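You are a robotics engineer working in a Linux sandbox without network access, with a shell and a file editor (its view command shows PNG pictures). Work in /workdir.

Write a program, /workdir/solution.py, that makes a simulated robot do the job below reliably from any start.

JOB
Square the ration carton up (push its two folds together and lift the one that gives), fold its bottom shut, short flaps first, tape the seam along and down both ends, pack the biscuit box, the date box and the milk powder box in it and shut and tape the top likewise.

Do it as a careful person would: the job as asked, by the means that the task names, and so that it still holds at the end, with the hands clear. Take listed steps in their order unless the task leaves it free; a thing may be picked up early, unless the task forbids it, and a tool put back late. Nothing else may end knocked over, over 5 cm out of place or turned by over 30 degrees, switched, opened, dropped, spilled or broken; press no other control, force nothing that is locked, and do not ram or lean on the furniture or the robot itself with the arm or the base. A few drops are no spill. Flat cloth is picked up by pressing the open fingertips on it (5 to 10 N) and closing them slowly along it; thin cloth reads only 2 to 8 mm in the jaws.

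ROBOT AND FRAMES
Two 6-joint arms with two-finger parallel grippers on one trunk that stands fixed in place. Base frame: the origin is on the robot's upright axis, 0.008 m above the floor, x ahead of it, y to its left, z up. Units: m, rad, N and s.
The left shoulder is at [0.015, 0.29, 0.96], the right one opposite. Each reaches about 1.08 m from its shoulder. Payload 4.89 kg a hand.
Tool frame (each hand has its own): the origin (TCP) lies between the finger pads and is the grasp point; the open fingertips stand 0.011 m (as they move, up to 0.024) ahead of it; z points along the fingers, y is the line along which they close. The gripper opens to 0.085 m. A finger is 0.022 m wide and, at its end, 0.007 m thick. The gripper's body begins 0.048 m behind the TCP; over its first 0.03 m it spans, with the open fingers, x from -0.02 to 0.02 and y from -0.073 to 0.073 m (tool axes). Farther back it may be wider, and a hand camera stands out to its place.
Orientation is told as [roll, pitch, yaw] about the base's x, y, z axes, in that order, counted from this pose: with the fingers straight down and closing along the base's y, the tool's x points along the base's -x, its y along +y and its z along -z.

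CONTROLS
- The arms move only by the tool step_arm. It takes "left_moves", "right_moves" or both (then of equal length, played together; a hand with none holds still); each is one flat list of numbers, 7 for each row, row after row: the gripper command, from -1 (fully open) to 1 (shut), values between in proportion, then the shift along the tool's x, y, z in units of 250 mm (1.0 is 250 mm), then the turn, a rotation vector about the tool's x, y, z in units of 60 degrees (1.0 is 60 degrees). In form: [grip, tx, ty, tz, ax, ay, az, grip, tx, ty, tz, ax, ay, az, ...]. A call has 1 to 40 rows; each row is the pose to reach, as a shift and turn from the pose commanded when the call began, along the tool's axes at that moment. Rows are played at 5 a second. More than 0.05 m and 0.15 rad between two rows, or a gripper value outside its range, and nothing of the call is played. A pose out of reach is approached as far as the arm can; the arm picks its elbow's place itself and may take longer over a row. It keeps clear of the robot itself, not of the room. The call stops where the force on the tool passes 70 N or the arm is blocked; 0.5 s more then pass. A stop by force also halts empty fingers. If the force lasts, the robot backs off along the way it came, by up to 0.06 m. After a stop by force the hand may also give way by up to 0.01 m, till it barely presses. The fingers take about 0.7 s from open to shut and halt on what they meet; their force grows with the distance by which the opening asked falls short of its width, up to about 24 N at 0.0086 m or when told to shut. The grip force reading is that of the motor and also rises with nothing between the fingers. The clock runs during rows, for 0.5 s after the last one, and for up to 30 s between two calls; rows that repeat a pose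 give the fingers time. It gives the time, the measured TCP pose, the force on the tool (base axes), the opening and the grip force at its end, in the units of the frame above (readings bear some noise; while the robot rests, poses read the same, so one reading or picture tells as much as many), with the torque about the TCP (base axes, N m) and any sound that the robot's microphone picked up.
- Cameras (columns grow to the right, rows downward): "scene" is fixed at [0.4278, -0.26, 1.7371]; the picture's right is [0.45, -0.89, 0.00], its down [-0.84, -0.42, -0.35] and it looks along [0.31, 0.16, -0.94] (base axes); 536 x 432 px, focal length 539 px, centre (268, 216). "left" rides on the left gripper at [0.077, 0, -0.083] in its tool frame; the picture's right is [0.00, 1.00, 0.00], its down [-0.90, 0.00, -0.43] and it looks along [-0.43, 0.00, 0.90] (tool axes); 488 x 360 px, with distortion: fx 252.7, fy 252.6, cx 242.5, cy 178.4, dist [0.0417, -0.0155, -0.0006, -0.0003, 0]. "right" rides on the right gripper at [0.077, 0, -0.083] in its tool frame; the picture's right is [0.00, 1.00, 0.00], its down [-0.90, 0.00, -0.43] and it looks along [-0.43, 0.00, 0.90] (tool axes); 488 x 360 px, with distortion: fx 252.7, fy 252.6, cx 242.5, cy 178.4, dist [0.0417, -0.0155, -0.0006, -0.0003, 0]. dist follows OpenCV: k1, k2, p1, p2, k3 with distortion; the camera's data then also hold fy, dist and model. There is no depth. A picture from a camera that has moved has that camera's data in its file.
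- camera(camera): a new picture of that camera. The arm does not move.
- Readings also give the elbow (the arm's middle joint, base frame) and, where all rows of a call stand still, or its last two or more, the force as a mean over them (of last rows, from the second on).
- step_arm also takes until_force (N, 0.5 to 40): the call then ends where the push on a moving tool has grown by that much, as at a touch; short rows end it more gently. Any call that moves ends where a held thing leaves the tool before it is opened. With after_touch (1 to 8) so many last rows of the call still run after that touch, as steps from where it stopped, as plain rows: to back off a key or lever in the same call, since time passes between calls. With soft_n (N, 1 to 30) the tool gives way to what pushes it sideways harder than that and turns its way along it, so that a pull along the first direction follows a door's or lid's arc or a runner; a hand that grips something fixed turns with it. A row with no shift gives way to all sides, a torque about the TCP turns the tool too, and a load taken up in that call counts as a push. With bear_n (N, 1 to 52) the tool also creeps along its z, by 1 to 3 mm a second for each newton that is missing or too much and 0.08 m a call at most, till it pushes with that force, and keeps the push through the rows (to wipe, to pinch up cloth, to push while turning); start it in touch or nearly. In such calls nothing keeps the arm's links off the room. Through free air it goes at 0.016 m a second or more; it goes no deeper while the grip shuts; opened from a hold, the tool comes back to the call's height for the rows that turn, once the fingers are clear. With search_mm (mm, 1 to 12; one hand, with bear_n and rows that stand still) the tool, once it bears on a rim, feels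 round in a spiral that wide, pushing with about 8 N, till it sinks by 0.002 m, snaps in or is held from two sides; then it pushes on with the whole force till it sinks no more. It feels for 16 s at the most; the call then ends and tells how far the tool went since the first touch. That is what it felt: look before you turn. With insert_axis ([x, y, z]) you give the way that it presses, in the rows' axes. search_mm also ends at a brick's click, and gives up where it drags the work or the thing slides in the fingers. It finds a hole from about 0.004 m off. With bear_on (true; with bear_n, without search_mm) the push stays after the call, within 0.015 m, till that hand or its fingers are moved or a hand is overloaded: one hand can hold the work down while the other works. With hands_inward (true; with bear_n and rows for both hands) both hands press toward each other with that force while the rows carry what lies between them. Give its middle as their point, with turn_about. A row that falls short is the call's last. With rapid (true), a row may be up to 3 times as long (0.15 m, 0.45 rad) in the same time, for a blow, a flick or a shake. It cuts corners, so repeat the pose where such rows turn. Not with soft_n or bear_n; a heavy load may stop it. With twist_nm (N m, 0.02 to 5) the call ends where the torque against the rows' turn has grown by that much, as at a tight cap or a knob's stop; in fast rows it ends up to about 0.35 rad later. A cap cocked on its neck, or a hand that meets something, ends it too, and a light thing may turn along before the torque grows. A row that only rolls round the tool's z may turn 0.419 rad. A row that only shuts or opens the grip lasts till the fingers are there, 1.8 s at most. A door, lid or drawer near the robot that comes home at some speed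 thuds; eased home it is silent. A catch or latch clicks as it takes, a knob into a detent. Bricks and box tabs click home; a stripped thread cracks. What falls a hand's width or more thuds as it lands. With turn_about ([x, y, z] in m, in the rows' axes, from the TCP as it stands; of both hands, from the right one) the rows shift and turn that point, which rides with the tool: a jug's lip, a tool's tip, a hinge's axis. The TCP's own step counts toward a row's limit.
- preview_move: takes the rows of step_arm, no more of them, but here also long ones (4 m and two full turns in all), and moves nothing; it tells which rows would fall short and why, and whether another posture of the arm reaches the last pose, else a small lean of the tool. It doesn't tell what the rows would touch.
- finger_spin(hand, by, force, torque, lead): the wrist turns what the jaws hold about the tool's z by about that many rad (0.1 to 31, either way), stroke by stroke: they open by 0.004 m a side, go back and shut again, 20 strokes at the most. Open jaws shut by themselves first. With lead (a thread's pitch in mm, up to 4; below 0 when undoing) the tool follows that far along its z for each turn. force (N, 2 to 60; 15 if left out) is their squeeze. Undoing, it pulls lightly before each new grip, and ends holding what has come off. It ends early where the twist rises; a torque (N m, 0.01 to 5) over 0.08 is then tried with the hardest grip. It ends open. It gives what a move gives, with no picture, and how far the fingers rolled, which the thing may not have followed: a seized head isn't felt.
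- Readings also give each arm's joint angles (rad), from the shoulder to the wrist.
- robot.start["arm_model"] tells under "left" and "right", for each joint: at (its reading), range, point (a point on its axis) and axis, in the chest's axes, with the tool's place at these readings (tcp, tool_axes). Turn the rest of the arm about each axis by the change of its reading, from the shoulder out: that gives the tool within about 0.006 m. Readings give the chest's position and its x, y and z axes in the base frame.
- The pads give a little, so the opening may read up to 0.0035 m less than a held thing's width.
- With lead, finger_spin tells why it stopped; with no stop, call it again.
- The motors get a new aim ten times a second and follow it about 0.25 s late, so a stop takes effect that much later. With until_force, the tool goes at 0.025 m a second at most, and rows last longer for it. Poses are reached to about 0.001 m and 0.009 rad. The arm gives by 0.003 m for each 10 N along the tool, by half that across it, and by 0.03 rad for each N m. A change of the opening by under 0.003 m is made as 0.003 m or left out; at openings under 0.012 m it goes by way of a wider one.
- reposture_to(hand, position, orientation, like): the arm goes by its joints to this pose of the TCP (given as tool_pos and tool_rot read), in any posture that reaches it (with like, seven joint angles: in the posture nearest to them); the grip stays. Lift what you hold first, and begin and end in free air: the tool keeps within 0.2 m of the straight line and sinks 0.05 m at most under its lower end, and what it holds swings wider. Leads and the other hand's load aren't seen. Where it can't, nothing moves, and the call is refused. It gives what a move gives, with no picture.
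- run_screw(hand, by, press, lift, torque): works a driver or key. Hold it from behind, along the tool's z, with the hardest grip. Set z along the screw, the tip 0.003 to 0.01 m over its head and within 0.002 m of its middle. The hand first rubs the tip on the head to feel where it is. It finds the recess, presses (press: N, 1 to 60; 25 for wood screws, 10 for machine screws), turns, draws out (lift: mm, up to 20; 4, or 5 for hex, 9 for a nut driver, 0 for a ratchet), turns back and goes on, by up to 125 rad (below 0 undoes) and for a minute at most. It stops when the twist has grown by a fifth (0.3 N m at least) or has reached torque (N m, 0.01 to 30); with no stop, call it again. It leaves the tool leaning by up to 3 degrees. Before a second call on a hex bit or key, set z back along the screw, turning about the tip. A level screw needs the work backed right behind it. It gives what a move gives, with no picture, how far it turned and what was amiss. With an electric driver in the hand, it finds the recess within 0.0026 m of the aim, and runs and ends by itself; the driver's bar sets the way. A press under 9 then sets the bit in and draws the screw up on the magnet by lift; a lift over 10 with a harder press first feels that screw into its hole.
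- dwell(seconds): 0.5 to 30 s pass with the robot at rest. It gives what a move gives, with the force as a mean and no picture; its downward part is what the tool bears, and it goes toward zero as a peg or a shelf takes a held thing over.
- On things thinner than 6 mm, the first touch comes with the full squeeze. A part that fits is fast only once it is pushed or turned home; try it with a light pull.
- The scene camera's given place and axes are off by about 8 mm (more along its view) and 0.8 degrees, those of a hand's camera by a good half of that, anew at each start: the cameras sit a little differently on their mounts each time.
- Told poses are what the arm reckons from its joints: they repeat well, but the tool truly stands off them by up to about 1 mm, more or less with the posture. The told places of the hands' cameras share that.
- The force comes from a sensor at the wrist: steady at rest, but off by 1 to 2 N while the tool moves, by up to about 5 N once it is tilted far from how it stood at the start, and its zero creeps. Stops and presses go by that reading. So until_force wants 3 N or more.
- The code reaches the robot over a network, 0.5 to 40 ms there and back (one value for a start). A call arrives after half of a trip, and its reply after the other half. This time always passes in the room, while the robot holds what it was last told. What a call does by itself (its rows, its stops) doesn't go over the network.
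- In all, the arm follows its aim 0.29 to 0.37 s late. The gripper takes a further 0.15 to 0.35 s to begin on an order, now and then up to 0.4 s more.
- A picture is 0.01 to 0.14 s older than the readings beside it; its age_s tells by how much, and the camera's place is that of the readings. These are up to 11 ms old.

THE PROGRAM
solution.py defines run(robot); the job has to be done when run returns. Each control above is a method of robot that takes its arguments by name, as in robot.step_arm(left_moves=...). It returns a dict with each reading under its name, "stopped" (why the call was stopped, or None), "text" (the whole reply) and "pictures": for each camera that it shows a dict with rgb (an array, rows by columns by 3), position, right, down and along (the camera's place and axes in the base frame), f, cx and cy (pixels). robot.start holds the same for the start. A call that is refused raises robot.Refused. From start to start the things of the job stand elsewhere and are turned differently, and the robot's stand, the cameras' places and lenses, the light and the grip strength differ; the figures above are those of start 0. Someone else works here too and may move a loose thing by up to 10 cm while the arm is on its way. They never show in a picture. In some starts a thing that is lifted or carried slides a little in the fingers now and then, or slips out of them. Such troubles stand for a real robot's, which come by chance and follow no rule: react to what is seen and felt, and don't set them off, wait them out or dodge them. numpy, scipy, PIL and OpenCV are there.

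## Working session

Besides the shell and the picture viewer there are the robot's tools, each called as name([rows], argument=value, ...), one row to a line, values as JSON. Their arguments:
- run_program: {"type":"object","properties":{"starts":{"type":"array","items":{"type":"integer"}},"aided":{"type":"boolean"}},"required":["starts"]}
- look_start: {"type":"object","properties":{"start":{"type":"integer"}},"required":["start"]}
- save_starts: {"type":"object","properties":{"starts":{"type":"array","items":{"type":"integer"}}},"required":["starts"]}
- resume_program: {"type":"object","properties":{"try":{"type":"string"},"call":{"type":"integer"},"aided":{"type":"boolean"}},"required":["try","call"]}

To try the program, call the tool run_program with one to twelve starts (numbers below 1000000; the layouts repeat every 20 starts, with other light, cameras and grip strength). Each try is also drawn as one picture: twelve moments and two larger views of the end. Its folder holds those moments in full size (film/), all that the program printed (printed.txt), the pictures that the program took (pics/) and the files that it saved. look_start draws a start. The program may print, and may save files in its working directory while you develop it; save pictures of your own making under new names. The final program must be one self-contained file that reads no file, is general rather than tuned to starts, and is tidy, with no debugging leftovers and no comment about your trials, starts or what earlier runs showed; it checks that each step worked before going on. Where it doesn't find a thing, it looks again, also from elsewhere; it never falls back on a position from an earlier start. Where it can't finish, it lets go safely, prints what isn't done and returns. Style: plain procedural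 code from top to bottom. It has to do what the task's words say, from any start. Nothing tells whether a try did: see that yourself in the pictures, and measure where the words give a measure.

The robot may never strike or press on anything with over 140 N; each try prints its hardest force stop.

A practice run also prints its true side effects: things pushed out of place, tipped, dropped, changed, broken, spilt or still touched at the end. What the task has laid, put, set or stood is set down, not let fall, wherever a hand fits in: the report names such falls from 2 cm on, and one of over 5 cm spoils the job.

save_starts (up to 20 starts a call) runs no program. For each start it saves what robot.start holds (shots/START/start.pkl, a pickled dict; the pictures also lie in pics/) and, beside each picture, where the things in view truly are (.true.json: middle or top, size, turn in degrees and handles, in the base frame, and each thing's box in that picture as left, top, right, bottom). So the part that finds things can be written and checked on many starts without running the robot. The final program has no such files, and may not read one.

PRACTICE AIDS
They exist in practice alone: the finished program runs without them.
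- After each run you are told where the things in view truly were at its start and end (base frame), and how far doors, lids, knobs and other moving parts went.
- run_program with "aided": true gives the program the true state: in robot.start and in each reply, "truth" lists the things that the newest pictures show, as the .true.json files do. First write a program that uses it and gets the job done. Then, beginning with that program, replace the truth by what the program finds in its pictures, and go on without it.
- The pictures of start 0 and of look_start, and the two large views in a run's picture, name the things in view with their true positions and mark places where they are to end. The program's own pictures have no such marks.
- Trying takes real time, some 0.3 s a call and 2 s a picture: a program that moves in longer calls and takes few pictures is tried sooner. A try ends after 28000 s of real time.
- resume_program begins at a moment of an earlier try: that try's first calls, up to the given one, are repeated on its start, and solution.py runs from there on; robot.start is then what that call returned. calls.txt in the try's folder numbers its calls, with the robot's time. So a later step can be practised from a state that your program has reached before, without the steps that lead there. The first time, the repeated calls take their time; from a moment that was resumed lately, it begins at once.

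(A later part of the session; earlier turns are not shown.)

```bash
cd /workdir && sed -n 1,300p p3.py
```

```text
# ---------------------------------------------------------------- looking around

def search(hand, name, guess):
    """Look all over the table for a thing, first with the scene camera, then from several places with the hand's."""
    go_home(hand)
    found = see(picture('scene'), name, guess, 0.7)
    for x, y in ((0, 0), (0.15, 0.2), (0, 0.4), (0.25, 0.45)):
        if not found:
            go(hand, shifted(home(hand), [x, y * SIDE[hand], 0]))
            found = see(picture(hand), name, guess, 0.7)
    require(found, 'the %s is nowhere to be seen' % name)
    return found


def look_at(hand, name, *outlines):
    """Find a thing with the hand's camera over it, a little aside if glare hides it. The carton may have several outlines."""
    S['opening'][hand] = 0.085
    aside = np.zeros(3)
    for bearing in range(0, 600, 120):
        before = THINGS[name]
        go(hand, viewpoint(hand, dict(before, at=before['at'] + aside)))
        pic = picture(hand)
        found = [see(pic, name, dict(before, size=size), 0.15) for size in outlines or [before['size']]]
        if not any(found):
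            THINGS[name] = search(hand, name, before) if aside.any() else before
            aside = 0.05 * heading(bearing)
            continue
        THINGS[name] = max(filter(None, found), key=lambda thing: thing['fit'])
        if np.linalg.norm(THINGS[name]['at'] - before['at']) < 0.03:
            return THINGS[name]
    raise RuntimeError('the %s cannot be made out from above' % name)


def confirm(hand, name):
    """A last look before the hand closes in, in case someone has moved the thing. A second look from above overrules it."""
    thing = THINGS[name]
    if np.linalg.norm(thing['at'] - S['doubted']) > 0.005:
        found = see(picture(hand), name, thing, 0.15)
        if not found or np.linalg.norm(found['at'] - thing['at']) > 0.006 + 0.09 * thing['size'][1]:
            S['doubted'] = thing['at']
            raise RuntimeError('the %s seems to have been moved' % name)


def survey():
    """Find the things and the table's edges."""
    move({hand: home(hand) for hand in SIDE})
    pics = [picture(camera) for camera in ('scene', 'left', 'right')]
    ahead = block([0.6, -0.15], heading(-90), FLAT)
    for name in ('carton', 'leaflet', 'tape gun', *BOXES):
        hand = 'left' if name in BOXES else 'right'
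        THINGS[name] = see(pics[0], name, ahead, 0.7) or search(hand, name, ahead)
        go_home(hand)
    S['table top'] = see_table(pics)


def feel_table():
    """Touch a bare spot of the table to learn its height."""
    spots = itertools.product(places_near(dict(THINGS['carton'], size=(0.05, 0.07, 0)), 0.02, 0.6, [0]), SIDE)
    spot, hand = next(((spot, hand) for spot, hand in spots if exceed(clearances(spot, obstacles()), 0.04) and
                       room(hand, flat_pose(hand, spot, 0, 0), None, obstacles()) > 0.03), (None, None))
    require(spot, 'there is no bare spot to feel the table at')
    S['opening'][hand] = 0.05
    go(hand, flat_pose(hand, spot, 0, 0.06))
    require(touch_down(hand, 0.11) and S[hand][0][2] < S['table'] + 0.047, 'the table is not where the cameras show it')
    S['table'] = measured(hand)[0][2] - 0.022
    for name, thing in THINGS.items():
        THINGS[name] = block(thing['at'], thing['axis'], thing['size'])
    nudge({hand: 0.08 * UP})


def calibrate(hand):
    """Learn how the cameras sit on their mounts, from how a box seems to shift as the hand's camera turns over it."""
    go_home(other(hand))
    name = min(BOXES, key=lambda name: abs(np.linalg.norm(THINGS[name]['at'] - shoulder(hand)) - 0.6))
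    box = look_at(hand, name)
    outward = level(box['at'] - shoulder(hand))
    sights = []
    for axis in (outward, -outward, outward):
        go(hand, viewpoint(hand, box, [axis]))
        sights.append(see(picture(hand), name, box, 0.04))
    require(all(sights) and np.linalg.norm(sights[0]['at'] - sights[2]['at']) < 0.003, 'the %s has been moved' % name)
    place = (sights[1]['at'] + sights[2]['at']) / 2
    S['mount'][hand] = S[hand][1].T @ (place - sights[2]['at'])
    go_home(hand)
    from_scene = see(picture('scene'), name, box, 0.04)
    if from_scene:
        S['mount']['scene'] = S['mount']['scene'] + place - from_scene['at']


# ---------------------------------------------------------------- handling the boxes and the gun

def attempt(hands, step, *arguments):
    """Do a step. After a mishap, clear these hands and do it again; each step begins from what it finds."""
    for tries_left in range(4, -1, -1):
        try:
            return step(*arguments)
        except RuntimeError as trouble:
            if not tries_left:
                raise
            print('Trying again, since', trouble)
            clear_hands(*hands)


def clear_hands(*hands):
    """Let go of the carton; then, the upper hand first, draw back, put back what it carries and go home."""
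    for hand in hands:
        if not S['load'][hand] and S['opening'][hand] < 0.07:
            grip({hand: S['reply'][hand + '_grip_width'] + 0.012})
    for hand in sorted(hands, key=lambda hand: -S[hand][0][2]):
        if any(distance(S[hand][0], thing) < 0.04 for thing in obstacles()):
            nudge({hand: 0.01 * UP - 0.04 * S[hand][1][:, 2]}, 0.01)
            nudge({hand: 0.04 * UP}, 0.02)
        if S['load'][hand] == 'tape gun':
            put_gun_back()
        elif S['load'][hand]:
            set_box_down(hand, THINGS[S['load'][hand]], S['tilt'], 0.06)
        go_home(hand)


def box_grasps(box):
    """The ways to take a box that are within reach, the plainest first: hand, tilt, and the box by either end."""
    for tilt, hand in itertools.product((0, 20, 35), SIDE):
        away = np.copysign(1, box['axis'] @ (box['at'] - shoulder(hand)))
        for turned in (dict(box, axis=sign * box['axis']) for sign in (away, -away)):
            if all(room(hand, box_pose(turned, tilt, lift), None, obstacles(*BOXES)) > 0.01 for lift in (0, 0.1)):
                yield hand, tilt, turned


def pick_box(name):
    """Take a box with a light grip and lift it. Gives the hand."""
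    hand = next(box_grasps(THINGS[name]), ['left'])[0]
    go_home(other(hand))
    grasp = next(box_grasps(look_at(hand, name)), None)
    require(grasp, 'the %s is out of reach' % name)
    hand, S['tilt'], box = grasp
    THINGS[name] = box
    go_home(other(hand))
    go(hand, box_pose(box, S['tilt'], 0.08))
    confirm(hand, name)
    S['opening'][hand] = BOXES[name][1] + 0.02
    move({hand: box_pose(box, S['tilt'], 0.045)}, 0.01)
    approach({hand: box_pose(box, S['tilt'], 0)})
    for opening in np.arange(BOXES[name][1] - 0.003, BOXES[name][2] - 0.006, -0.003):
        grip({hand: opening})
        if holding(hand):
            S['load'][hand] = name
            nudge({hand: 0.06 * UP}, 0.015)
            return hand
    raise RuntimeError('the fingers missed the ' + name)


def set_box_down(hand, place, tilt, height):
    """Bring the box over a place at this height, lower it till it stands, and let go."""
    go(hand, box_pose(place, tilt, height))
    touched = move({hand: box_pose(place, tilt, 0.012)}, 0.005, 7) or touch_down(hand, 0.03)
    require(touched and S[hand][0][2] < box_pose(place, tilt, 0.045)[0][2], 'the box did not come down on its place')
    THINGS[S['load'][hand]], S['load'][hand] = place, None
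    grip({hand: S['opening'][hand] + 0.012})
    nudge({hand: height * UP}, 0.02)


def parked(name, box, zones, margin):
    """Whether the box lies apart from the other things and the zones."""
    return exceed(clearances(box, [*(grown(THINGS[n], 0.01, 0.015) for n in BOXES if n != name), *zones]), margin)


def handy(box, margin):
    """Whether the left hand can take the box from straight above, as it must to pack it."""
    farther = dict(box, at=box['at'] + margin * level(box['at'] - shoulder('left')))
    return next(box_grasps(farther), [])[:2] == ('left', 0)


def set_box_aside(hand, zones):
    """Set the held box down clear of the zones, and handy for packing if there is room for that."""
    name = S['load'][hand]
    places = places_near(THINGS[name], 0.02, 0.6, range(-90, 91, 30))
    for anywhere, margin, place in itertools.product((False, True), (0.025, 0.008), places):
        if parked(name, place, [THINGS['carton'], *zones], margin) and (anywhere or handy(place, margin)) and \
                all(room(hand, box_pose(place, S['tilt'], lift), None, obstacles()) > 0.015 for lift in (0, 0.1)):
            return set_box_down(hand, place, S['tilt'], 0.06)
    raise RuntimeError('there is no room to set the %s aside' % name)


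def park_box(name, zones):
    set_box_aside(pick_box(name), zones)


def clear_zones(zones):
    """Set aside the boxes that are in the way, first the one with most room for the fingers."""
    def finger_room(name):
        fingers = footprint(dict(THINGS[name], size=(0.045, 0.09, 0)))
        return min(distance(fingers, THINGS[n]).min() for n in BOXES if n != name)

    for _ in range(2 * len(BOXES)):
        in_the_way = [name for name in BOXES if not parked(name, THINGS[name], zones, 0.0)]
        if in_the_way:
            attempt(SIDE, park_box, max(in_the_way, key=finger_room), zones)


def lying_gun_pose(lift):
    gun = THINGS['tape gun']
    position, axes = gun_pose(gun['at'] - block_axes(gun) @ GUN_MIDDLE + lift * UP, block_axes(gun), gun_hold(S['slant']))
    return position, turn(UP, S['swivel']) @ axes


def plan_gun_grasp(slant=48):
    """The firmest hold on the lying gun's handle that the arm reaches: up to this slant, and square to it."""
    for S['slant'], S['swivel'] in itertools.product(range(slant, 0, -4), (0, 4, -4, 8, -8)):
        if all(room('right', lying_gun_pose(lift)) > 0.006 for lift in (0, 0.05, 0.09)):
            return gun_hold(max(S['slant'], GUN_SAGS_TO))
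    raise RuntimeError('the tape gun is out of reach')


def pick_gun():
    gun = look_at('right', 'tape gun')
    S['hold'] = plan_gun_grasp()
    go('right', lying_gun_pose(0.09))
    confirm('right', 'tape gun')
    S['opening']['right'] = 0.055
    move({'right': lying_gun_pose(0.05)}, 0.01)
    approach({'right': lying_gun_pose(0)})
    grip({'right': 0.0})
    require(0.017 < S['reply']['right_grip_width'] < 0.027, "the fingers missed the tape gun's handle")
    S['load']['right'] = 'tape gun'
    S.setdefault('gun place', gun)
    nudge({'right': 0.08 * UP}, 0.015)


def put_gun_back():
    THINGS['tape gun'] = S['gun place']
    plan_gun_grasp(S['slant'])
    go('right', lying_gun_pose(0.09))
    require(move({'right': lying_gun_pose(-0.01)}, 0.003, 6), 'the tape gun did not come down on the table')
    S['load']['right'] = None
    del S['gun place']
    grip({'right': 0.055})
    nudge({'right': 0.08 * UP}, 0.02)


# ---------------------------------------------------------------- handling the carton

def carry(shift, degrees=0.0, axis=UP, contact=(0, 0, 0)):
    """Move both hands as one: shift them, and turn them about the middle between their points of contact."""
    middle = np.mean([S[hand][0] + S[hand][1] @ contact for hand in SIDE], axis=0)
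    count = 1 + int(max(np.linalg.norm(shift) / 0.012, abs(degrees) / 3))
    turns = [(t, turn(axis, t * degrees)) for t in np.arange(1, count + 1) / count]
    play({hand: [(middle + t * shift + r @ (S[hand][0] - middle), r @ S[hand][1]) for t, r in turns] for hand in SIDE})


def hover_over_flat(flat):
    """Both hands over the flat carton's two halves, leaning only where they would not reach otherwise."""
    for hand in ('right', 'left'):
        poses = [flat_pose(hand, flat, 0.14, 0.137 + 0.022 * np.sin(np.radians(tilt)), tilt) for tilt in (0, 15, 30)]
        S['opening'][hand] = 0.085
        go(hand, max(poses, key=lambda pose: min(room(hand, pose), 0.02)))
    confirm('right', 'carton')
    S['opening'].update(left=0.05, right=0.05)


def choose_sites():
    """Choose where to square the carton and where to shut it."""
    look_at('right', 'tape gun')
    S['hold'] = plan_gun_grasp()
    S['squaring site'] = find_site(look_at('right', 'carton'), squaring_poses)
    S['site'] = find_site(block([0.53, 0.03], heading(160), BOTTOM_OPEN), closing_poses)


def make_room():
    """Set boxes aside and slide the flat carton to where both hands can square it."""
    goal = S['squaring site']
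    for tolerance in (0.008, 0.012, 0.016, 0.02, 0.03):
        go_home('left')
        flat = look_at('right', 'carton')
        clear_zones([between(flat, goal, 0.3), between(flat, goal, 0.6), grown(goal, 0.05, 0.01), grown(S['site'], 0.04, 0.04),
                     *low_parts(goal, squaring_poses), *low_parts(S['site'], closing_poses)])
        if offset(flat, goal) < tolerance:
            return flat
        hover_over_flat(flat)
        nudge({hand: -0.12 * UP for hand in SIDE}, 0.02)
        tare(*SIDE)
        for hand in SIDE:
            press({hand: -UP}, 10)
        carry(goal['at'] - flat['at'], angle_from(flat['axis'], goal['axis']))
        nudge({hand: 0.05 * UP for hand in SIDE}, 0.01)
        THINGS['carton'] = goal
    raise RuntimeError('the flat carton does not slide to its place')


def push_folds_together():
    """Squeeze the flat carton between its two folds and lift the right one, till the walls stand."""
    flat = make_room()
    inward = {hand: -SIDE[hand] * flat['axis'] for hand in SIDE}
    hover_over_flat(flat)
    move({hand: flat_pose(hand, flat, FLAT[0] / 2 + 0.012, 0.025) for hand in SIDE}, 0.025)
    approach({hand: flat_pose(hand, flat, FLAT[0] / 2 + 0.012, 0.0015) for hand in SIDE})
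    tare(*SIDE)
    nudge({hand: 0.01 * inward[hand] for hand in SIDE}, 0.002)
    press(inward, 32)
```

```bash
cd /workdir && sed -n 301,600p p3.py; cat dev.py; cat mk.sh vp.py vc.py off.py lg.sh
```

```text
    squeeze = (S['left'][0] - fold_pose('left', flat, 0)[0]) @ flat['axis']
    angles = [*np.linspace(2.5, 10, 20), *np.linspace(11, 30, 15), *np.linspace(32, 85, 25)]
    play({hand: [fold_pose(hand, flat, a, np.interp(a, [6, 30], [squeeze, 0])) for a in angles] for hand in SIDE})
    play({hand: [fold_pose(hand, flat, a) for a in np.linspace(85, 10, 25)] for hand in SIDE})
    nudge({hand: 0.02 * UP - 0.03 * inward[hand] for hand in SIDE}, 0.01)
    nudge({hand: 0.13 * UP for hand in SIDE})
    S['flat'], THINGS['carton'] = flat, dict(flat, size=(*FLAT[:2], 0.12))


def square_up():
    """Open the carton, pin it down and bend its creases past square, further each time, till the walls stay upright."""
    if THINGS['carton']['size'] == FLAT:
        push_folds_together()
    flat = S['flat']
    tube = block(flat['at'] - HALF_WIDTH * flat['axis'], flat['axis'], TUBE)
    S['opening']['left'] = 0.04
    go_home('right')
    go('left', pin_pose(flat, 0.165, 0.06))
    approach({'left': pin_pose(flat, 0.12, 0.012)})
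    tare('left')
    press({'left': -UP}, 12)
    wall, bend = 25, 128
    for _ in range(7):
        S['opening']['right'] = 0.05
        go('right', shifted(fold_pose('right', flat, wall - 15), 0.08 * UP + 0.03 * flat['axis']))
        move({'right': fold_pose('right', flat, wall - 15)}, 0.02)
        play({'right': [fold_pose('right', flat, a) for a in np.linspace(wall - 15, bend, 40)]})
        S['reply'] = S['robot'].dwell(seconds=20)
        play({'right': [fold_pose('right', flat, a) for a in np.linspace(bend, 60, 20)]})
        nudge({'right': 0.1 * UP})
        THINGS['carton'] = tube
        require(look_at('right', 'carton', TUBE, FLAT)['size'] == TUBE, 'the carton still lies flat')
        shear = (THINGS['carton']['at'] - tube['at']) @ flat['axis']
        wall = np.degrees(np.arccos(np.clip(shear / (2 * HALF_WIDTH), -1, 1)))
        if wall > 86:
            break
        bend = min(bend + 0.7 * (90 - wall), 155)
    go_home('right')
    move({'left': pin_pose(flat, 0.12, 0.015)}, 0.004)
    move({'left': pin_pose(flat, 0.165, 0.06)}, 0.02)
    require(abs(wall - 90) < 12, "the carton's walls do not stay upright")


def tip_over(middle, across, half, landing):
    """Squeeze two walls about this middle, lift the carton, tip it a quarter turn away and set it down."""
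    inward = {hand: -SIDE[hand] * across for hand in SIDE}
    for hand in ('right', 'left'):
        S['opening'][hand] = 0.06
        go(hand, roll_pose(hand, middle, across, half + 0.05, 40))
    approach({hand: roll_pose(hand, middle, across, half + 0.008, 40) for hand in SIDE})
    tare(*SIDE)
    press(inward, 10)
    carry((S['table'] + 0.205 - middle[2]) * UP)
    require(push(inward) > 3, 'the carton slipped from between the hands')
    carry(np.zeros(3), -90, across, (-0.011, 0, 0.019))
    require(push(inward) > 3, 'the carton slipped from between the hands')
    carry((landing + 0.012 - 0.205) * UP)
    nudge({hand: -0.022 * UP for hand in SIDE}, 0.0015, 3.5)
    nudge({hand: -0.05 * inward[hand] for hand in SIDE}, 0.005)


def tip_carton(before, after):
    """Tip the carton from one way of standing to the next, and see that it stands so."""
    for _ in range(3):
        go_home('left')
        carton = look_at('right', 'carton', before, after)
        at, axis = carton['at'], carton['axis']
        if carton['size'] == after:
            return
        if after == BOTTOM_OPEN:
            tip_over(at + 0.089 * UP, axis, HALF_LENGTH, 0.136)
        elif after == ON_END:
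            tip_over(at + 0.135 * UP, leftward(axis), HALF_WIDTH, 0.124)
            at = at + 0.041 * axis
        else:
            at = at - 0.041 * axis
            tip_over(at + 0.124 * UP, leftward(axis), HALF_WIDTH, 0.054)
        THINGS['carton'] = block(at, axis, after)
    raise RuntimeError('the carton does not tip over')


def bring_to_site():
    """Carry the open carton by its short flaps to the site, unless it stands there."""
    for _ in range(4):
        go_home('left')
        carton, site = look_at('right', 'carton'), S['site']
        carton['axis'] = np.copysign(1, carton['axis'] @ heading(125)) * carton['axis']
        if offset(carton, site) < 0.02:
            return carton
        for hand in ('right', 'left'):
            S['opening'][hand] = 0.07
            go(hand, carry_pose(hand, carton, 0.07))
        approach({hand: carry_pose(hand, carton, 0) for hand in SIDE})
        for opening in (0.012, 0.0):
            grip({hand: opening for hand in SIDE})
        for shift, degrees in ((0.07 * UP, 0), (site['at'] - carton['at'], angle_from(carton['axis'], site['axis'])), (-0.05 * UP, 0)):
            require(all(holding(hand) for hand in SIDE), 'the fingers have no hold on the short flaps')
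            carry(shift, degrees)
        THINGS['carton'] = dict(site, size=carton['size'])
        nudge({hand: -0.022 * UP for hand in SIDE}, 0.002, 4)
        grip({hand: 0.04 for hand in SIDE})
        nudge({hand: 0.07 * UP for hand in SIDE}, 0.02)
    raise RuntimeError('the carton does not come to stand at its site')


def shut_flaps():
    """Fold the short flaps, then the long ones. The left hand stays, holding them down across the seam."""
    carton = bring_to_site()

    def come_to(hand, flap, opening):
        S['opening'][hand] = opening
        go(hand, shifted(flap_pose(carton, flap, 0, 0.02), 0.07 * UP))
        approach({hand: flap_pose(carton, flap, 0, 0.02)})
        move({hand: flap_pose(carton, flap, 0)}, 0.008)

    def fold(hand, flap, start, end):
        play({hand: [flap_pose(carton, flap, angle) for angle in np.linspace(start, end, (end - start) // 4 + 1)]})

    come_to('right', 'far', 0.085)
    come_to('left', 'near', 0.0)
    angles = np.linspace(0, 94, 30)
    play({'right': [flap_pose(carton, 'far', angle) for angle in angles],
          'left': [flap_pose(carton, 'near', np.interp(angle, [0, 30, 65], [0, 35, 95])) for angle in angles]})
    nudge({'left': 0.11 * UP + 0.05 * carton['axis']})

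    S['opening']['left'] = 0.045
    move({'left': flap_pose(carton, 'corner', 0, 0.06)})
    move({'left': flap_pose(carton, 'corner', 0)}, 0.015)
    for opening in (0.012, 0.0):
        grip({'left': opening})
    require(holding('left'), 'the fingers missed the long flap')
    fold('left', 'corner', 0, 62)
    left = -leftward(carton['axis'])
    nudge({'right': 0.02 * UP + 0.005 * left}, 0.005)
    nudge({'right': 0.06 * UP + 0.01 * left})
    S['opening']['right'] = 0.0
    move({'right': flap_pose(carton, 'right', 62, 0.04)})
    tare('right')
    move({'right': flap_pose(carton, 'right', 62, -0.001)}, 0.006)
    grip({'left': 0.015})
    move({'left': flap_pose(carton, 'corner', 62, 0.06)}, 0.015)
    fold('right', 'right', 62, 90)
    press({'right': -UP}, 10)

    beyond = shifted(flap_pose(carton, 'left', 0, 0.02), 0.04 * UP)
    move({'left': flap_pose(carton, 'corner', 30, 0.07)})
    move({'left': shifted(beyond, 0.08 * carton['axis'] - 0.08 * left)})
    S['opening']['left'] = 0.05
    move({'left': beyond})
    tare('left')
    move({'left': flap_pose(carton, 'left', 0, 0.018)}, 0.02)
    fold('left', 'left', 0, 90)
    nudge({'left': -0.006 * UP}, 0.003)
    nudge({'right': 0.1 * UP - 0.05 * left}, 0.02)
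    press({'left': -UP}, 24)
    THINGS['carton'] = dict(carton, size=BOTTOM_SHUT if carton['size'] == BOTTOM_OPEN else TOP_SHUT)
    require(abs(measured('left')[0][2] - flap_pose(carton, 'left', 90)[0][2]) < 0.006, 'the flaps do not lie flat')


def lay_tape(start, end, way, tilt):
    """Roll the gun along the carton between two places, pressing it on. Every 2 cm of tape is heard leaving the roll."""
    carton = THINGS['carton']
    lengths = round(np.linalg.norm(np.subtract(end, start)) / 0.02)
    for force in (6.5, 8, 10):
        first, last = tape_pose(carton, *start, tilt), tape_pose(carton, *end, tilt)
        move({'right': shifted(first, -0.02 * way)}, 0.008)
        tare('right')
        press({'right': way}, force, 0.04)
        for _ in range(2 * lengths):
            nudge({'right': (last[0] - first[0]) / (2 * lengths)}, 0.004)
            press({'right': way}, force)
        move({'right': shifted(last, -0.02 * way)}, 0.004)
        if S['heard'].pop('rip', 0) > lengths:
            return
        S['hold'] = see_hold(picture('right')) or S['hold']
    raise RuntimeError('the tape does not take')


def tape_seam():
    """One strip: up the far end, along the seam and down the near end, where it is torn off on the gun's blade."""
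    carton = THINGS['carton']
    near, left = carton['axis'], -leftward(carton['axis'])
    wall = HALF_LENGTH + HALF_BOARD
    pick_gun()
    for tilt in np.linspace(-40, GUN_UPRIGHT, 6):
        poses = [tape_pose(carton, -wall - 0.025, height, tilt) for height in (0.05, -0.053)]
        if all(room('right', pose, 'tape gun', obstacles('carton')) > 0.012 for pose in poses):
            break
    go('right', poses[0])
    S['hold'] = see_hold(picture('right')) or S['hold']
    press({'left': -UP}, 24)
    S['heard'].clear()
    lay_tape((-wall, -0.051), (-wall, -0.005), near, tilt)
    move({'right': tape_pose(carton, -wall - 0.018, 0.02, tilt)}, 0.004)
    move({'right': tape_pose(carton, -wall - 0.014, 0.02, GUN_UPRIGHT)})
    lay_tape((-0.112, 0), (-0.01, 0), -UP, GUN_UPRIGHT)

    nudge({'left': 0.03 * UP + 0.01 * near}, 0.005)
    nudge({'left': 0.1 * left + 0.03 * UP})
    go('left', steady_pose(carton, 0.04))
    move({'left': steady_pose(carton, 0.004)}, 0.01)
    tare('left')
    press({'left': -UP}, 24)
    lay_tape((0.01, 0), (0.112, 0), -UP, GUN_UPRIGHT)
    move({'right': tape_pose(carton, wall + 0.02, 0.016, GUN_UPRIGHT)}, 0.004)
    move({'right': tape_pose(carton, wall + 0.02, 0.016, GUN_LEANING)})
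    lay_tape((wall, -0.012), (wall, -0.012), -near, GUN_LEANING)
    lay_tape((wall, -0.03), (wall, -0.053), -near, GUN_LEANING)
    move({'right': tape_pose(carton, wall + 0.035, 0.06, GUN_LEANING - 35)}, 0.008)
    require('snap' in S['heard'], 'the tape did not tear off')
    nudge({'left': 0.06 * UP + 0.02 * left}, 0.008)
    put_gun_back()


def spread_boxes(carton):
    """Open the fingers between the two boxes in the carton, which slides them apart for the third."""
    gap = berth(carton, BOXES['date box'], 0)
    S['opening']['left'] = 0.0
    go('left', box_pose(gap, 0, 0.2))
    approach({'left': box_pose(gap, 0, 0.008)})
    for opening in (0.03, 0.06, 0.08, 0.06):
        grip({'left': opening})
    nudge({'left': 0.2 * UP}, 0.02)


def pack(name, along):
    """Lay a box across the carton's floor, this far from the middle, unless it lies in there already."""
    go_home('right')
    carton = look_at('left', 'carton')
    inside = see(picture('left'), name, carton, 0.12)
    if inside and distance(inside['at'], carton) < 0:
        THINGS[name] = inside
        return
    if along == 0:
        spread_boxes(carton)
    for _ in range(3):
        hand = pick_box(name)
        if hand == 'left' and S['tilt'] == 0:
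            return set_box_down(hand, berth(carton, BOXES[name], along), 0, 0.22)
        set_box_aside(hand, [])
    raise RuntimeError('the %s is beyond the left hand' % name)


def run(robot):
    S.update(robot=robot, reply=robot.start, table=ROUGH_TABLE_HEIGHT, heard=collections.Counter(), cast={}, zero={}, doubted=np.zeros(3),
             mount=dict.fromkeys(['scene', *SIDE], np.zeros(3)), opening=dict.fromkeys(SIDE, 0.085), load=dict.fromkeys(SIDE))
    S.update({hand: measured(hand) for hand in SIDE})
    THINGS.clear()
    steps = [('finding the things', SIDE, survey),
             ('feeling the table', SIDE, feel_table),
             ('setting up the left camera', SIDE, calibrate, 'left'),
             ('setting up the right camera', SIDE, calibrate, 'right'),
             ('measuring the things', SIDE, survey),
             ('choosing where to work', SIDE, choose_sites),
             ('squaring the carton up', SIDE, square_up),
             ('standing it bottom up', SIDE, tip_carton, TUBE, BOTTOM_OPEN),
             ('shutting the bottom', SIDE, shut_flaps),
             ('taping the bottom', ['right'], tape_seam),
             ('tipping the carton on its end', SIDE, tip_carton, BOTTOM_SHUT, ON_END),
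             ('standing it upright', SIDE, tip_carton, ON_END, TOP_OPEN),
             ('bringing it within reach', SIDE, bring_to_site),
             ('packing the biscuit box', SIDE, pack, 'biscuit box', -0.04),
             ('packing the date box', SIDE, pack, 'date box', 0.04),
             ('packing the milk powder box', SIDE, pack, 'milk powder box', 0),
             ('shutting the top', SIDE, shut_flaps),
             ('taping the top', ['right'], tape_seam)]
    try:
        while steps:
            attempt(*steps[0][1:])
            del steps[0]
        print('The carton is packed and taped.')
    except (RuntimeError, robot.Refused) as trouble:
        print('Stopped, since %s. Not done: %s.' % (trouble, ', '.join(step[0] for step in steps)))
    with contextlib.suppress(RuntimeError, robot.Refused):
        clear_hands(*SIDE)


# ======================= development wrapper
import pickle, base64, traceback, time, json, builtins
np.set_printoptions(precision=3, suppress=True, linewidth=200)
LOG = open('log.txt', 'w'); D = {'n': 0, 'T': {}}
def log(*a):
    builtins.print('%4d' % D['n'], *a, file=LOG); LOG.flush()
class Proxy:
    def __init__(self, r): self.r = r; self.start = r.start; self.Refused = r.Refused
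    def __getattr__(self, k):
        def f(**a):
            D['n'] += 1; r = getattr(self.r, k)(**a)
            if k == 'camera':
                D['new'] = {t['name'].replace('ration carton ', ''): t for t in r.get('truth', [])}; D['T'].update(D['new'])
                pickle.dump((r['pictures'][a['camera']], a['camera'], D['new'], {k: v for k, v in S.items() if k not in ('robot', 'reply')}, {k: v for k, v in S['reply'].items() if k != 'pictures'}, dict(THINGS)), open('cam%04d.pkl' % D['n'], 'wb')) if KEEP else None
            elif r.get('stopped') and 'as much as' not in r['stopped']: log('STOP', r['stopped'][:110])
            elif 'out of reach' in r['text']: log('REACH', [l for l in r['text'].split('\n') if 'reach' in l])
            if 'heard' in r['text']: log('  ', [l for l in r['text'].split('\n') if 'heard' in l], r['right_wrist_force']) if VERBOSE or 'rip' not in r['text'].split('heard')[1][:6] else None
            return r
        return f
def flaps():
    return ' '.join('%s=%.0f' % (''.join(w[0] for w in n.split()), t['now']) for n, t in sorted(D.get('new', {}).items()) if 'now' in t and abs(t['now']) >= 1.5)
def true_of(name, size):
    T = D.get('new', {})
    if name != 'carton':
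        t = T.get('red tape gun' if name == 'tape gun' else name)
        return t and (np.array(t['centre']), t['yaw'])
    t = T.get('ration carton')
    if t and size == FLAT: return np.array(t['centre']) + 0.087 * heading(t['yaw']), t['yaw']
    if t and size == TUBE: return np.array(t['centre']), t['yaw']
    if 'left wall' in T and 'right wall' in T and size != ON_END:
        a, b = np.array(T['left wall']['centre']), np.array(T['right wall']['centre'])
        return (a + b) / 2, angle_from(heading(0), level(b - a))
_see = see
def see(pic, name, guess, reach):
    f = _see(pic, name, guess, reach); t = f and true_of(name, f['size']); e = ''
    if t: e = 'ERR %s mm %.1f deg' % (np.round(1000 * (f['at'] - t[0]) @ block_axes(f))[:2], (angle_from(heading(t[1]), f['axis']) + 90) % 180 - 90)
    log('see', name, f and '%s %.0f h%.3f fit %.2f' % (f['at'][:2], angle_from(heading(0), f['axis']), f['size'][2], f['fit']), e, flaps() if name == 'carton' else '')
    return f
_press = press
def press(ways, force, *a):
    p = {h: S[h][0] for h in ways}; n = D['n']; _press(ways, force, *a)
    if VERBOSE: log('press', '+'.join(ways), '%.1f/%d' % (push(ways), force), 'went %.1f' % np.mean([1000 * (S[h][0] - p[h]) @ ways[h] for h in ways]), 'calls', D['n'] - n, *[measured(h)[0] for h in ways])
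_grip = grip
def grip(o):
    _grip(o)
    if VERBOSE: log('grip', o, [(S['reply'][h + '_grip_width'], S['reply'][h + '_gripper_force']) for h in o])
_find_site = find_site
def find_site(*a):
    f = _find_site(*a); log('site', f['at'][:2], '%.0f' % angle_from(heading(0), f['axis']), 'off %.3f margin %.3f' % (offset(f, a[0]), min(site_gaps(f, a[1]))), S['slant'], S['swivel']); return f
def print(*a):
    import sys, builtins
    e = sys.exc_info()[1]
    log('PRINT', *a, [(f.name, f.lineno) for f in traceback.extract_tb(e.__traceback__)][1:] if e else '', [S['reply'][h + '_wrist_force'] for h in SIDE] if e else ''); builtins.print(*a)
    if e: S['robot'].camera(camera='scene')
def ends():
    go_home('left'); c = THINGS['carton']; S['opening']['right'] = 0.085
    for sg in (-1, 1):
        for d, tilt, yaw, h in itertools.product((0.27, 0.22, 0.19), (0, 15, -15), (0, 30, -30, 60, -60, 90), (0.16, 0.24)):
            y = turn(UP, yaw) @ leftward(-sg * c['axis'])
            p = placed(c['at'] + sg * d * c['axis'] + (c['size'][2] + h) * UP, frame(lean(leftward(y), tilt), y), CAMERA_ON_TOOL)
            if room('right', p, *surroundings('right')) > 0.03:
                go('right', p); pic = picture('right')
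                P = c['at'] + sg * 0.124 * c['axis'] + (c['size'][2] + np.arange(0.02, -0.09, -0.001))[:, None, None] * UP + np.arange(-0.06, 0.06, 0.001)[None, :, None] * leftward(c['axis'])
                D.setdefault('ends', []).append(sample(pic, pic['rgb'], P)); break
        if sg < 0:
            go('right', viewpoint('right', c)); pic = picture('right')
            D.setdefault('ends', []).append(sample(pic, pic['rgb'], plane(c['at'] + c['size'][2] * UP, c['axis'], 0.14, 0.001)[85:195]))
    cv2.imwrite('tape.png', np.hstack([255 * (e / np.percentile(e, 80) * 0.7).clip(0, 1) for e in D['ends']])[..., ::-1].astype(np.uint8))
_attempt = attempt
def attempt(hands, step, *a):
    if step is park_box: return _attempt(hands, step, *a)
    if 'i' not in D:
        S['robot'] = Proxy(S['robot']); D['i'] = -1; D['first'] = 0
        if RESUME:
            D['first'], D['n'], s, t = pickle.loads(base64.b64decode(RESUME)); S.update(s, heard=S['heard']); S.setdefault('hold', gun_hold(48)); THINGS.update(t)
    i = D['i'] = D['i'] + 1
    if i < D['first'] or i > LAST + 1: return
    pickle.dump((i, D['n'], {k: v for k, v in S.items() if k not in ('robot', 'reply')}, dict(THINGS)), open('state%02d.pkl' % i, 'wb'))
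    if i > LAST: return
    log('=== step', i, step.__name__, 't=%.0f' % S['reply']['time_s'])
    _attempt(hands, step, *a)
    if i == 3: log('table %.4f' % S['table'], [t['foot_top_z'][0] for n, t in D['T'].items() if n == 'date box'], {h: np.round(m * 1000, 1) for h, m in S['mount'].items()})
    if step is tape_seam: ends()
_lay_tape = lay_tape
def lay_tape(*a):
    n = D['n']; _lay_tape(*a); log('taped', a[0], a[1], a[3], S['slant'], 'hold %.0f %.3f' % (np.degrees(np.arcsin(S['hold'][1][0, 2])), S['hold'][0][0] - GUN_GRIP[0]), 'calls', D['n'] - n)
_run = run
def run(robot):
    _run(robot)
    if not BACK: return
    for h in SIDE: go(h, (np.array([0.42, -0.6 * SIDE[h], 1.15]), frame(lean(heading(180), 100), heading(90))))
    cv2.imwrite('back.png', np.hstack([picture(h)['rgb'][..., ::-1] for h in ('right', 'left')]))
BACK = True
#!/bin/bash
# mk.sh LAST VERBOSE [run.start step]
cd /workdir; cat p1.py p2.py p3.py dev.py > solution.py
R=None
if [ -n "$3" ]; then d=$(printf "runs/%03d_start%s" ${3%.*} ${3#*.}); f=$d/state$(printf %02d $4).pkl; R="'$(base64 -w0 $f)'"; python3 -c "import pickle;print('$d resume at call',pickle.load(open('$f','rb'))[1])"; fi
echo "LAST, VERBOSE, KEEP, RESUME = $1, $2, True, $R" >> solution.py
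python3 -m py_compile solution.py
# vp.py scale run:call ... : raw pictures
from off import *
ims=[Image.fromarray(show(load(*c.split(':'))[0])) for c in sys.argv[2:]]
mont(ims,'v/a.png',min(len(ims),3),float(sys.argv[1]),sys.argv[2:])
# vc.py name run:call...  : picture, mask and fitted outline
from off import *
ims=[];labels=[];n=sys.argv[1]
for c in sys.argv[2:]:
    pic,T=load(*c.split(':')); im=show(pic)
    f=see(pic,n,THINGS.get(n,block([0.6,-0.15],heading(-90),FLAT)),0.15 if n in THINGS else 0.7); print(c,f and (f['at'],round(float(f['fit']),2)))
    if f: draw(im,pic,f)
    ims+=[Image.fromarray(im),Image.fromarray((colour(pic,n if n!='leaflet' else 'carton')*255.).astype(np.uint8))]; labels+=[c,c]
mont(ims,'v/a.png',4,0.8,labels)
import os
if os.path.exists("/workdir/v/a.png"): os.remove("/workdir/v/a.png")
import pickle, sys, glob, time
exec(open('/workdir/p1.py').read()+open('/workdir/p2.py').read()+open('/workdir/p3.py').read())
from ortho import mont, Image
np.set_printoptions(precision=3,suppress=True,linewidth=200)
class Fake:
    def __init__(s,p,c): s.r={'pictures':{c:p}}
    def camera(s,camera): return s.r
def rundir(r): return glob.glob('/workdir/runs/%03d_start%s'%(int(str(r).split('.')[0]), str(r).split('.')[1] if '.' in str(r) else '*'))[0]
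def load(run,c):
    raw,cam,T,s,r,th=pickle.load(open(rundir(run)+'/cam%04d.pkl'%int(c),'rb')); S.clear(); S.update(s,reply=r,robot=Fake(raw,cam)); S['mount'].setdefault(cam,np.zeros(3)); THINGS.clear(); THINGS.update(th)
    return picture(cam),T
def show(pic): return (255*(pic['rgb']/255.)**0.7).astype(np.uint8)
def draw(im,pic,f,col=(255,0,0),top=True):
    for z in (0,f['size'][2]) if top else (0,):
        P=f['at']+(np.array([[-.5,-.5,0],[.5,-.5,0],[.5,.5,0],[-.5,.5,0]])*f['size'])@block_axes(f).T+z*UP
        cv2.polylines(im,[np.stack(project(pic,P),-1).round().astype(np.int32)],True,col,1)
#!/bin/bash
# lg.sh N : brief logs of the last N runs
cd /workdir; for d in $(ls -d runs/* | sort | tail -$1); do echo "## $d  $(grep '=== step' $d/log.txt | tail -1)"; grep -E "PRINT|REACH|STOP|table|thud${2:+|$2}" $d/log.txt | grep -v 'left the tool' | cut -c1-260 | head -${3:-8}; done
```

```bash
cd /workdir && ls runs/052_start9/ | head -100 | tr '\n' ' '; echo; tail -25 runs/052_start9/log.txt | cut -c1-220; echo; tail -22 runs/052_start10/log.txt | cut -c1-220; echo; tail -22 runs/052_start12/log.txt | cut -c1-220
```

```text
back.png calls.txt cam0002.pkl cam0003.pkl cam0004.pkl cam0011.pkl cam0013.pkl cam0015.pkl cam0017.pkl cam0019.pkl cam0021.pkl cam0023.pkl cam0025.pkl cam0027.pkl cam0029.pkl cam0031.pkl cam0032.pkl cam0033.pkl cam0035.pkl cam0037.pkl cam0039.pkl cam0042.pkl cam0044.pkl cam0055.pkl cam0057.pkl cam0069.pkl cam0071.pkl cam0084.pkl cam0103.pkl cam0106.pkl cam0132.pkl cam0134.pkl cam0142.pkl cam0148.pkl cam0163.pkl cam0165.pkl cam0180.pkl cam0217.pkl cam0220.pkl cam0228.pkl cam0328.pkl cam0332.pkl cam0334.pkl cam0336.pkl cam0354.pkl cam0356.pkl cam0375.pkl cam0377.pkl cam0392.pkl cam0397.pkl cam0398.pkl cam0400.pkl cam0403.pkl cam0415.pkl cam0416.pkl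 cam0418.pkl cam0420.pkl cam0432.pkl cam0433.pkl cam0442.pkl cam0444.pkl cam0459.pkl cam0496.pkl cam0498.pkl cam0505.pkl cam0604.pkl cam0609.pkl cam0611.pkl cam0613.pkl cam0615.pkl cam0617.pkl cam0619.pkl cam0621.pkl cam0623.pkl cam0625.pkl cam0626.pkl cam0628.pkl cam0630.pkl cam0632.pkl cam0634.pkl cam0636.pkl cam0638.pkl cam0640.pkl cam0642.pkl cam0644.pkl cam0645.pkl cam0647.pkl cam0649.pkl cam0651.pkl cam0653.pkl cam0655.pkl cam0657.pkl cam0659.pkl cam0661.pkl cam0663.pkl cam0664.pkl cam0666.pkl cam0668.pkl cam0670.pkl cam0672.pkl 
 640 see tape gun [ 0.767 -0.515] 143 h0.058 fit 0.40  
 642 see tape gun None  
 644 see tape gun [ 0.767 -0.514] 142 h0.058 fit 0.40  
 644 PRINT Trying again, since the tape gun cannot be made out from above [('tape_seam', 1267), ('pick_gun', 1000), ('look_at', 816)] [[0.6, -2.4, 1.1], [-0.1, 0.9, 0.0]]
 647 see tape gun None  
 649 see tape gun None  
 651 see tape gun [ 0.766 -0.515] 143 h0.058 fit 0.40  
 653 see tape gun None  
 655 see tape gun [ 0.766 -0.515] 143 h0.058 fit 0.41  
 657 see tape gun None  
 659 see tape gun [ 0.767 -0.514] 143 h0.058 fit 0.42  
 661 see tape gun None  
 663 see tape gun [ 0.767 -0.515] 142 h0.058 fit 0.40  
 663 PRINT Trying again, since the tape gun cannot be made out from above [('tape_seam', 1267), ('pick_gun', 1000), ('look_at', 816)] [[-0.2, -2.4, 1.7], [-0.5, 0.5, 0.0]]
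 666 see tape gun None  
 668 see tape gun None  
 670 see tape gun [ 0.766 -0.515] 143 h0.058 fit 0.40  
 672 see tape gun None  
 674 see tape gun [ 0.767 -0.515] 143 h0.058 fit 0.40  
 676 see tape gun None  
 678 see tape gun [ 0.768 -0.515] 142 h0.058 fit 0.40  
 680 see tape gun None  
 682 see tape gun [ 0.767 -0.514] 142 h0.058 fit 0.39  
 682 PRINT Stopped, since the tape gun cannot be made out from above. Not done: taping the top. [('attempt', 1441), ('attempt', 881), ('tape_seam', 1267), ('pick_gun', 1000), ('look_at', 816)] [[0.1, -1.8, 1.9], [0.3, 0.
 684 grip {'left': 0.06129999999999999} [(0.0612, 0.0)]

 331 taped (0.124, -0.03) (0.124, -0.053) 55 48 hold 47 0.000 calls 10
 332    ['heard: snap'] [-0.1, 1.7, -5.3]
 334 STOP stopped in row 34 (right hand): the held thing left the tool; the commanded pose is now the measured one
 334    ['heard: thud'] [0.3, 2.2, -0.5]
 334 PRINT Trying again, since the tape gun slipped out of the fingers [('tape_seam', 1295), ('put_gun_back', 1017), ('go', 374), ('play', 275)] [[1.4, -0.3, -0.4], [0.3, 2.2, -0.5]]
 336 grip {'right': 0.012} [(0.0119, 0.1)]
 339 see tape gun [ 0.79  -0.466] -48 h0.058 fit 0.38 ERR [ 1. -7.] mm -26.8 deg 
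 341 see tape gun [ 0.791 -0.463] -47 h0.058 fit 0.36 ERR [ 0. -7.] mm -26.1 deg 
 343 see tape gun None  
 343 PRINT Trying again, since the tape gun seems to have been moved [('tape_seam', 1267), ('pick_gun', 1003), ('confirm', 826)] [[1.1, 0.0, -0.3], [-0.5, -0.5, 1.2]]
 347 see tape gun [ 0.79 -0.46] -48 h0.058 fit 0.36 ERR [ 1. -8.] mm -26.3 deg 
 350 PRINT Trying again, since the fingers met something on their way [('tape_seam', 1267), ('pick_gun', 1006), ('approach', 297), ('require', 222)] [[1.5, 0.0, 0.0], [0.0, 0.5, 4.0]]
 352 grip {'right': 0.0671} [(0.0672, 0.0)]
 359 see tape gun [ 0.79  -0.456] -48 h0.058 fit 0.36 ERR [-0. -8.] mm -26.3 deg 
 362 see tape gun [ 0.794 -0.457] -53 h0.058 fit 0.35 ERR [ 4. -5.] mm -30.6 deg 
 364 PRINT Trying again, since the fingers met something on their way [('tape_seam', 1267), ('pick_gun', 1006), ('approach', 297), ('require', 222)] [[1.1, 0.2, -0.3], [0.1, -0.1, 2.7]]
 366 grip {'right': 0.0676} [(0.0675, 0.0)]
 373 see tape gun [ 0.791 -0.457] -48 h0.058 fit 0.36 ERR [ 1. -8.] mm -25.9 deg 
 376 see tape gun [ 0.795 -0.458] -52 h0.058 fit 0.35 ERR [ 5. -5.] mm -30.4 deg 
 378 PRINT Stopped, since the fingers met something on their way. Not done: taping the bottom, tipping the carton on its end, standing it upright, bringing it within reach, packing the biscuit box, packing the date box, 
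 380 grip {'left': 0.061700000000000005} [(0.0616, 0.0)]
 381 grip {'right': 0.0676} [(0.0675, 0.0)]

 277 PRINT Trying again, since the tape gun cannot be made out from above [('tape_seam', 1267), ('pick_gun', 1000), ('look_at', 816)] [[0.0, -0.3, 7.7], [0.6, -0.8, -0.3]]
 280 see tape gun None  
 282 see tape gun None  
 284 see tape gun [ 0.555 -0.677] 159 h0.058 fit 0.42  
 286 see tape gun None  
 288 see tape gun [ 0.553 -0.674] 158 h0.058 fit 0.42  
 290 see tape gun None  
 292 see tape gun [ 0.554 -0.677] 159 h0.058 fit 0.41  
 294 see tape gun None  
 296 see tape gun [ 0.552 -0.676] 160 h0.058 fit 0.41  
 296 PRINT Trying again, since the tape gun cannot be made out from above [('tape_seam', 1267), ('pick_gun', 1000), ('look_at', 816)] [[-0.4, -0.4, 7.6], [0.5, -0.9, -0.2]]
 299 see tape gun None  
 301 see tape gun None  
 303 see tape gun [ 0.477 -0.657] 139 h0.058 fit 0.43  
 305 see tape gun None  
 307 see tape gun [ 0.553 -0.676] 159 h0.058 fit 0.41  
 309 see tape gun None  
 311 see tape gun [ 0.555 -0.677] 159 h0.058 fit 0.42  
 313 see tape gun None  
 315 see tape gun [ 0.552 -0.676] 159 h0.058 fit 0.41  
 315 PRINT Stopped, since the tape gun cannot be made out from above. Not done: taping the bottom, tipping the carton on its end, standing it upright, bringing it within reach, packing the biscuit box, packing the date b
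 317 grip {'left': 0.0627} [(0.0628, 1.4)]
```

```bash
cd /workdir && python3 vp.py 0.9 52.9:604 52.10:335 52.12:238 52.9:609 52.10:341 52.12:242; ls -la v/a.png; ls runs/052_start12 | tr '\n' ' '
```

```text
-rw-r--r-- 1 agent agent 1306442 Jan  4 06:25 v/a.png
back.png calls.txt cam0002.pkl cam0003.pkl cam0004.pkl cam0010.pkl cam0012.pkl cam0014.pkl cam0016.pkl cam0018.pkl cam0020.pkl cam0022.pkl cam0024.pkl cam0026.pkl cam0028.pkl cam0030.pkl cam0032.pkl cam0033.pkl cam0034.pkl cam0035.pkl cam0037.pkl cam0039.pkl cam0041.pkl cam0043.pkl cam0046.pkl cam0048.pkl cam0059.pkl cam0061.pkl cam0064.pkl cam0071.pkl cam0073.pkl cam0075.pkl cam0086.pkl cam0088.pkl cam0101.pkl cam0114.pkl cam0117.pkl cam0144.pkl cam0146.pkl cam0154.pkl cam0160.pkl cam0177.pkl cam0179.pkl cam0194.pkl cam0230.pkl cam0232.pkl cam0238.pkl cam0242.pkl cam0244.pkl cam0246.pkl cam0248.pkl cam0250.pkl cam0252.pkl cam0254.pkl cam0256.pkl cam0258.pkl cam0259.pkl cam0261.pkl cam0263.pkl cam0265.pkl cam0267.pkl cam0269.pkl cam0271.pkl cam0273.pkl cam0275.pkl cam0277.pkl cam0278.pkl cam0280.pkl cam0282.pkl cam0284.pkl cam0286.pkl cam0288.pkl cam0290.pkl cam0292.pkl cam0294.pkl cam0296.pkl cam0297.pkl cam0299.pkl cam0301.pkl cam0303.pkl cam0305.pkl cam0307.pkl cam0309.pkl cam0311.pkl cam0313.pkl cam0315.pkl cam0316.pkl cam0324.pkl cam0325.pkl film film.png log.txt pics printed.txt solution.py state00.pkl state01.pkl state02.pkl state03.pkl state04.pkl state05.pkl state06.pkl state07.pkl state08.pkl state09.pkl 
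```

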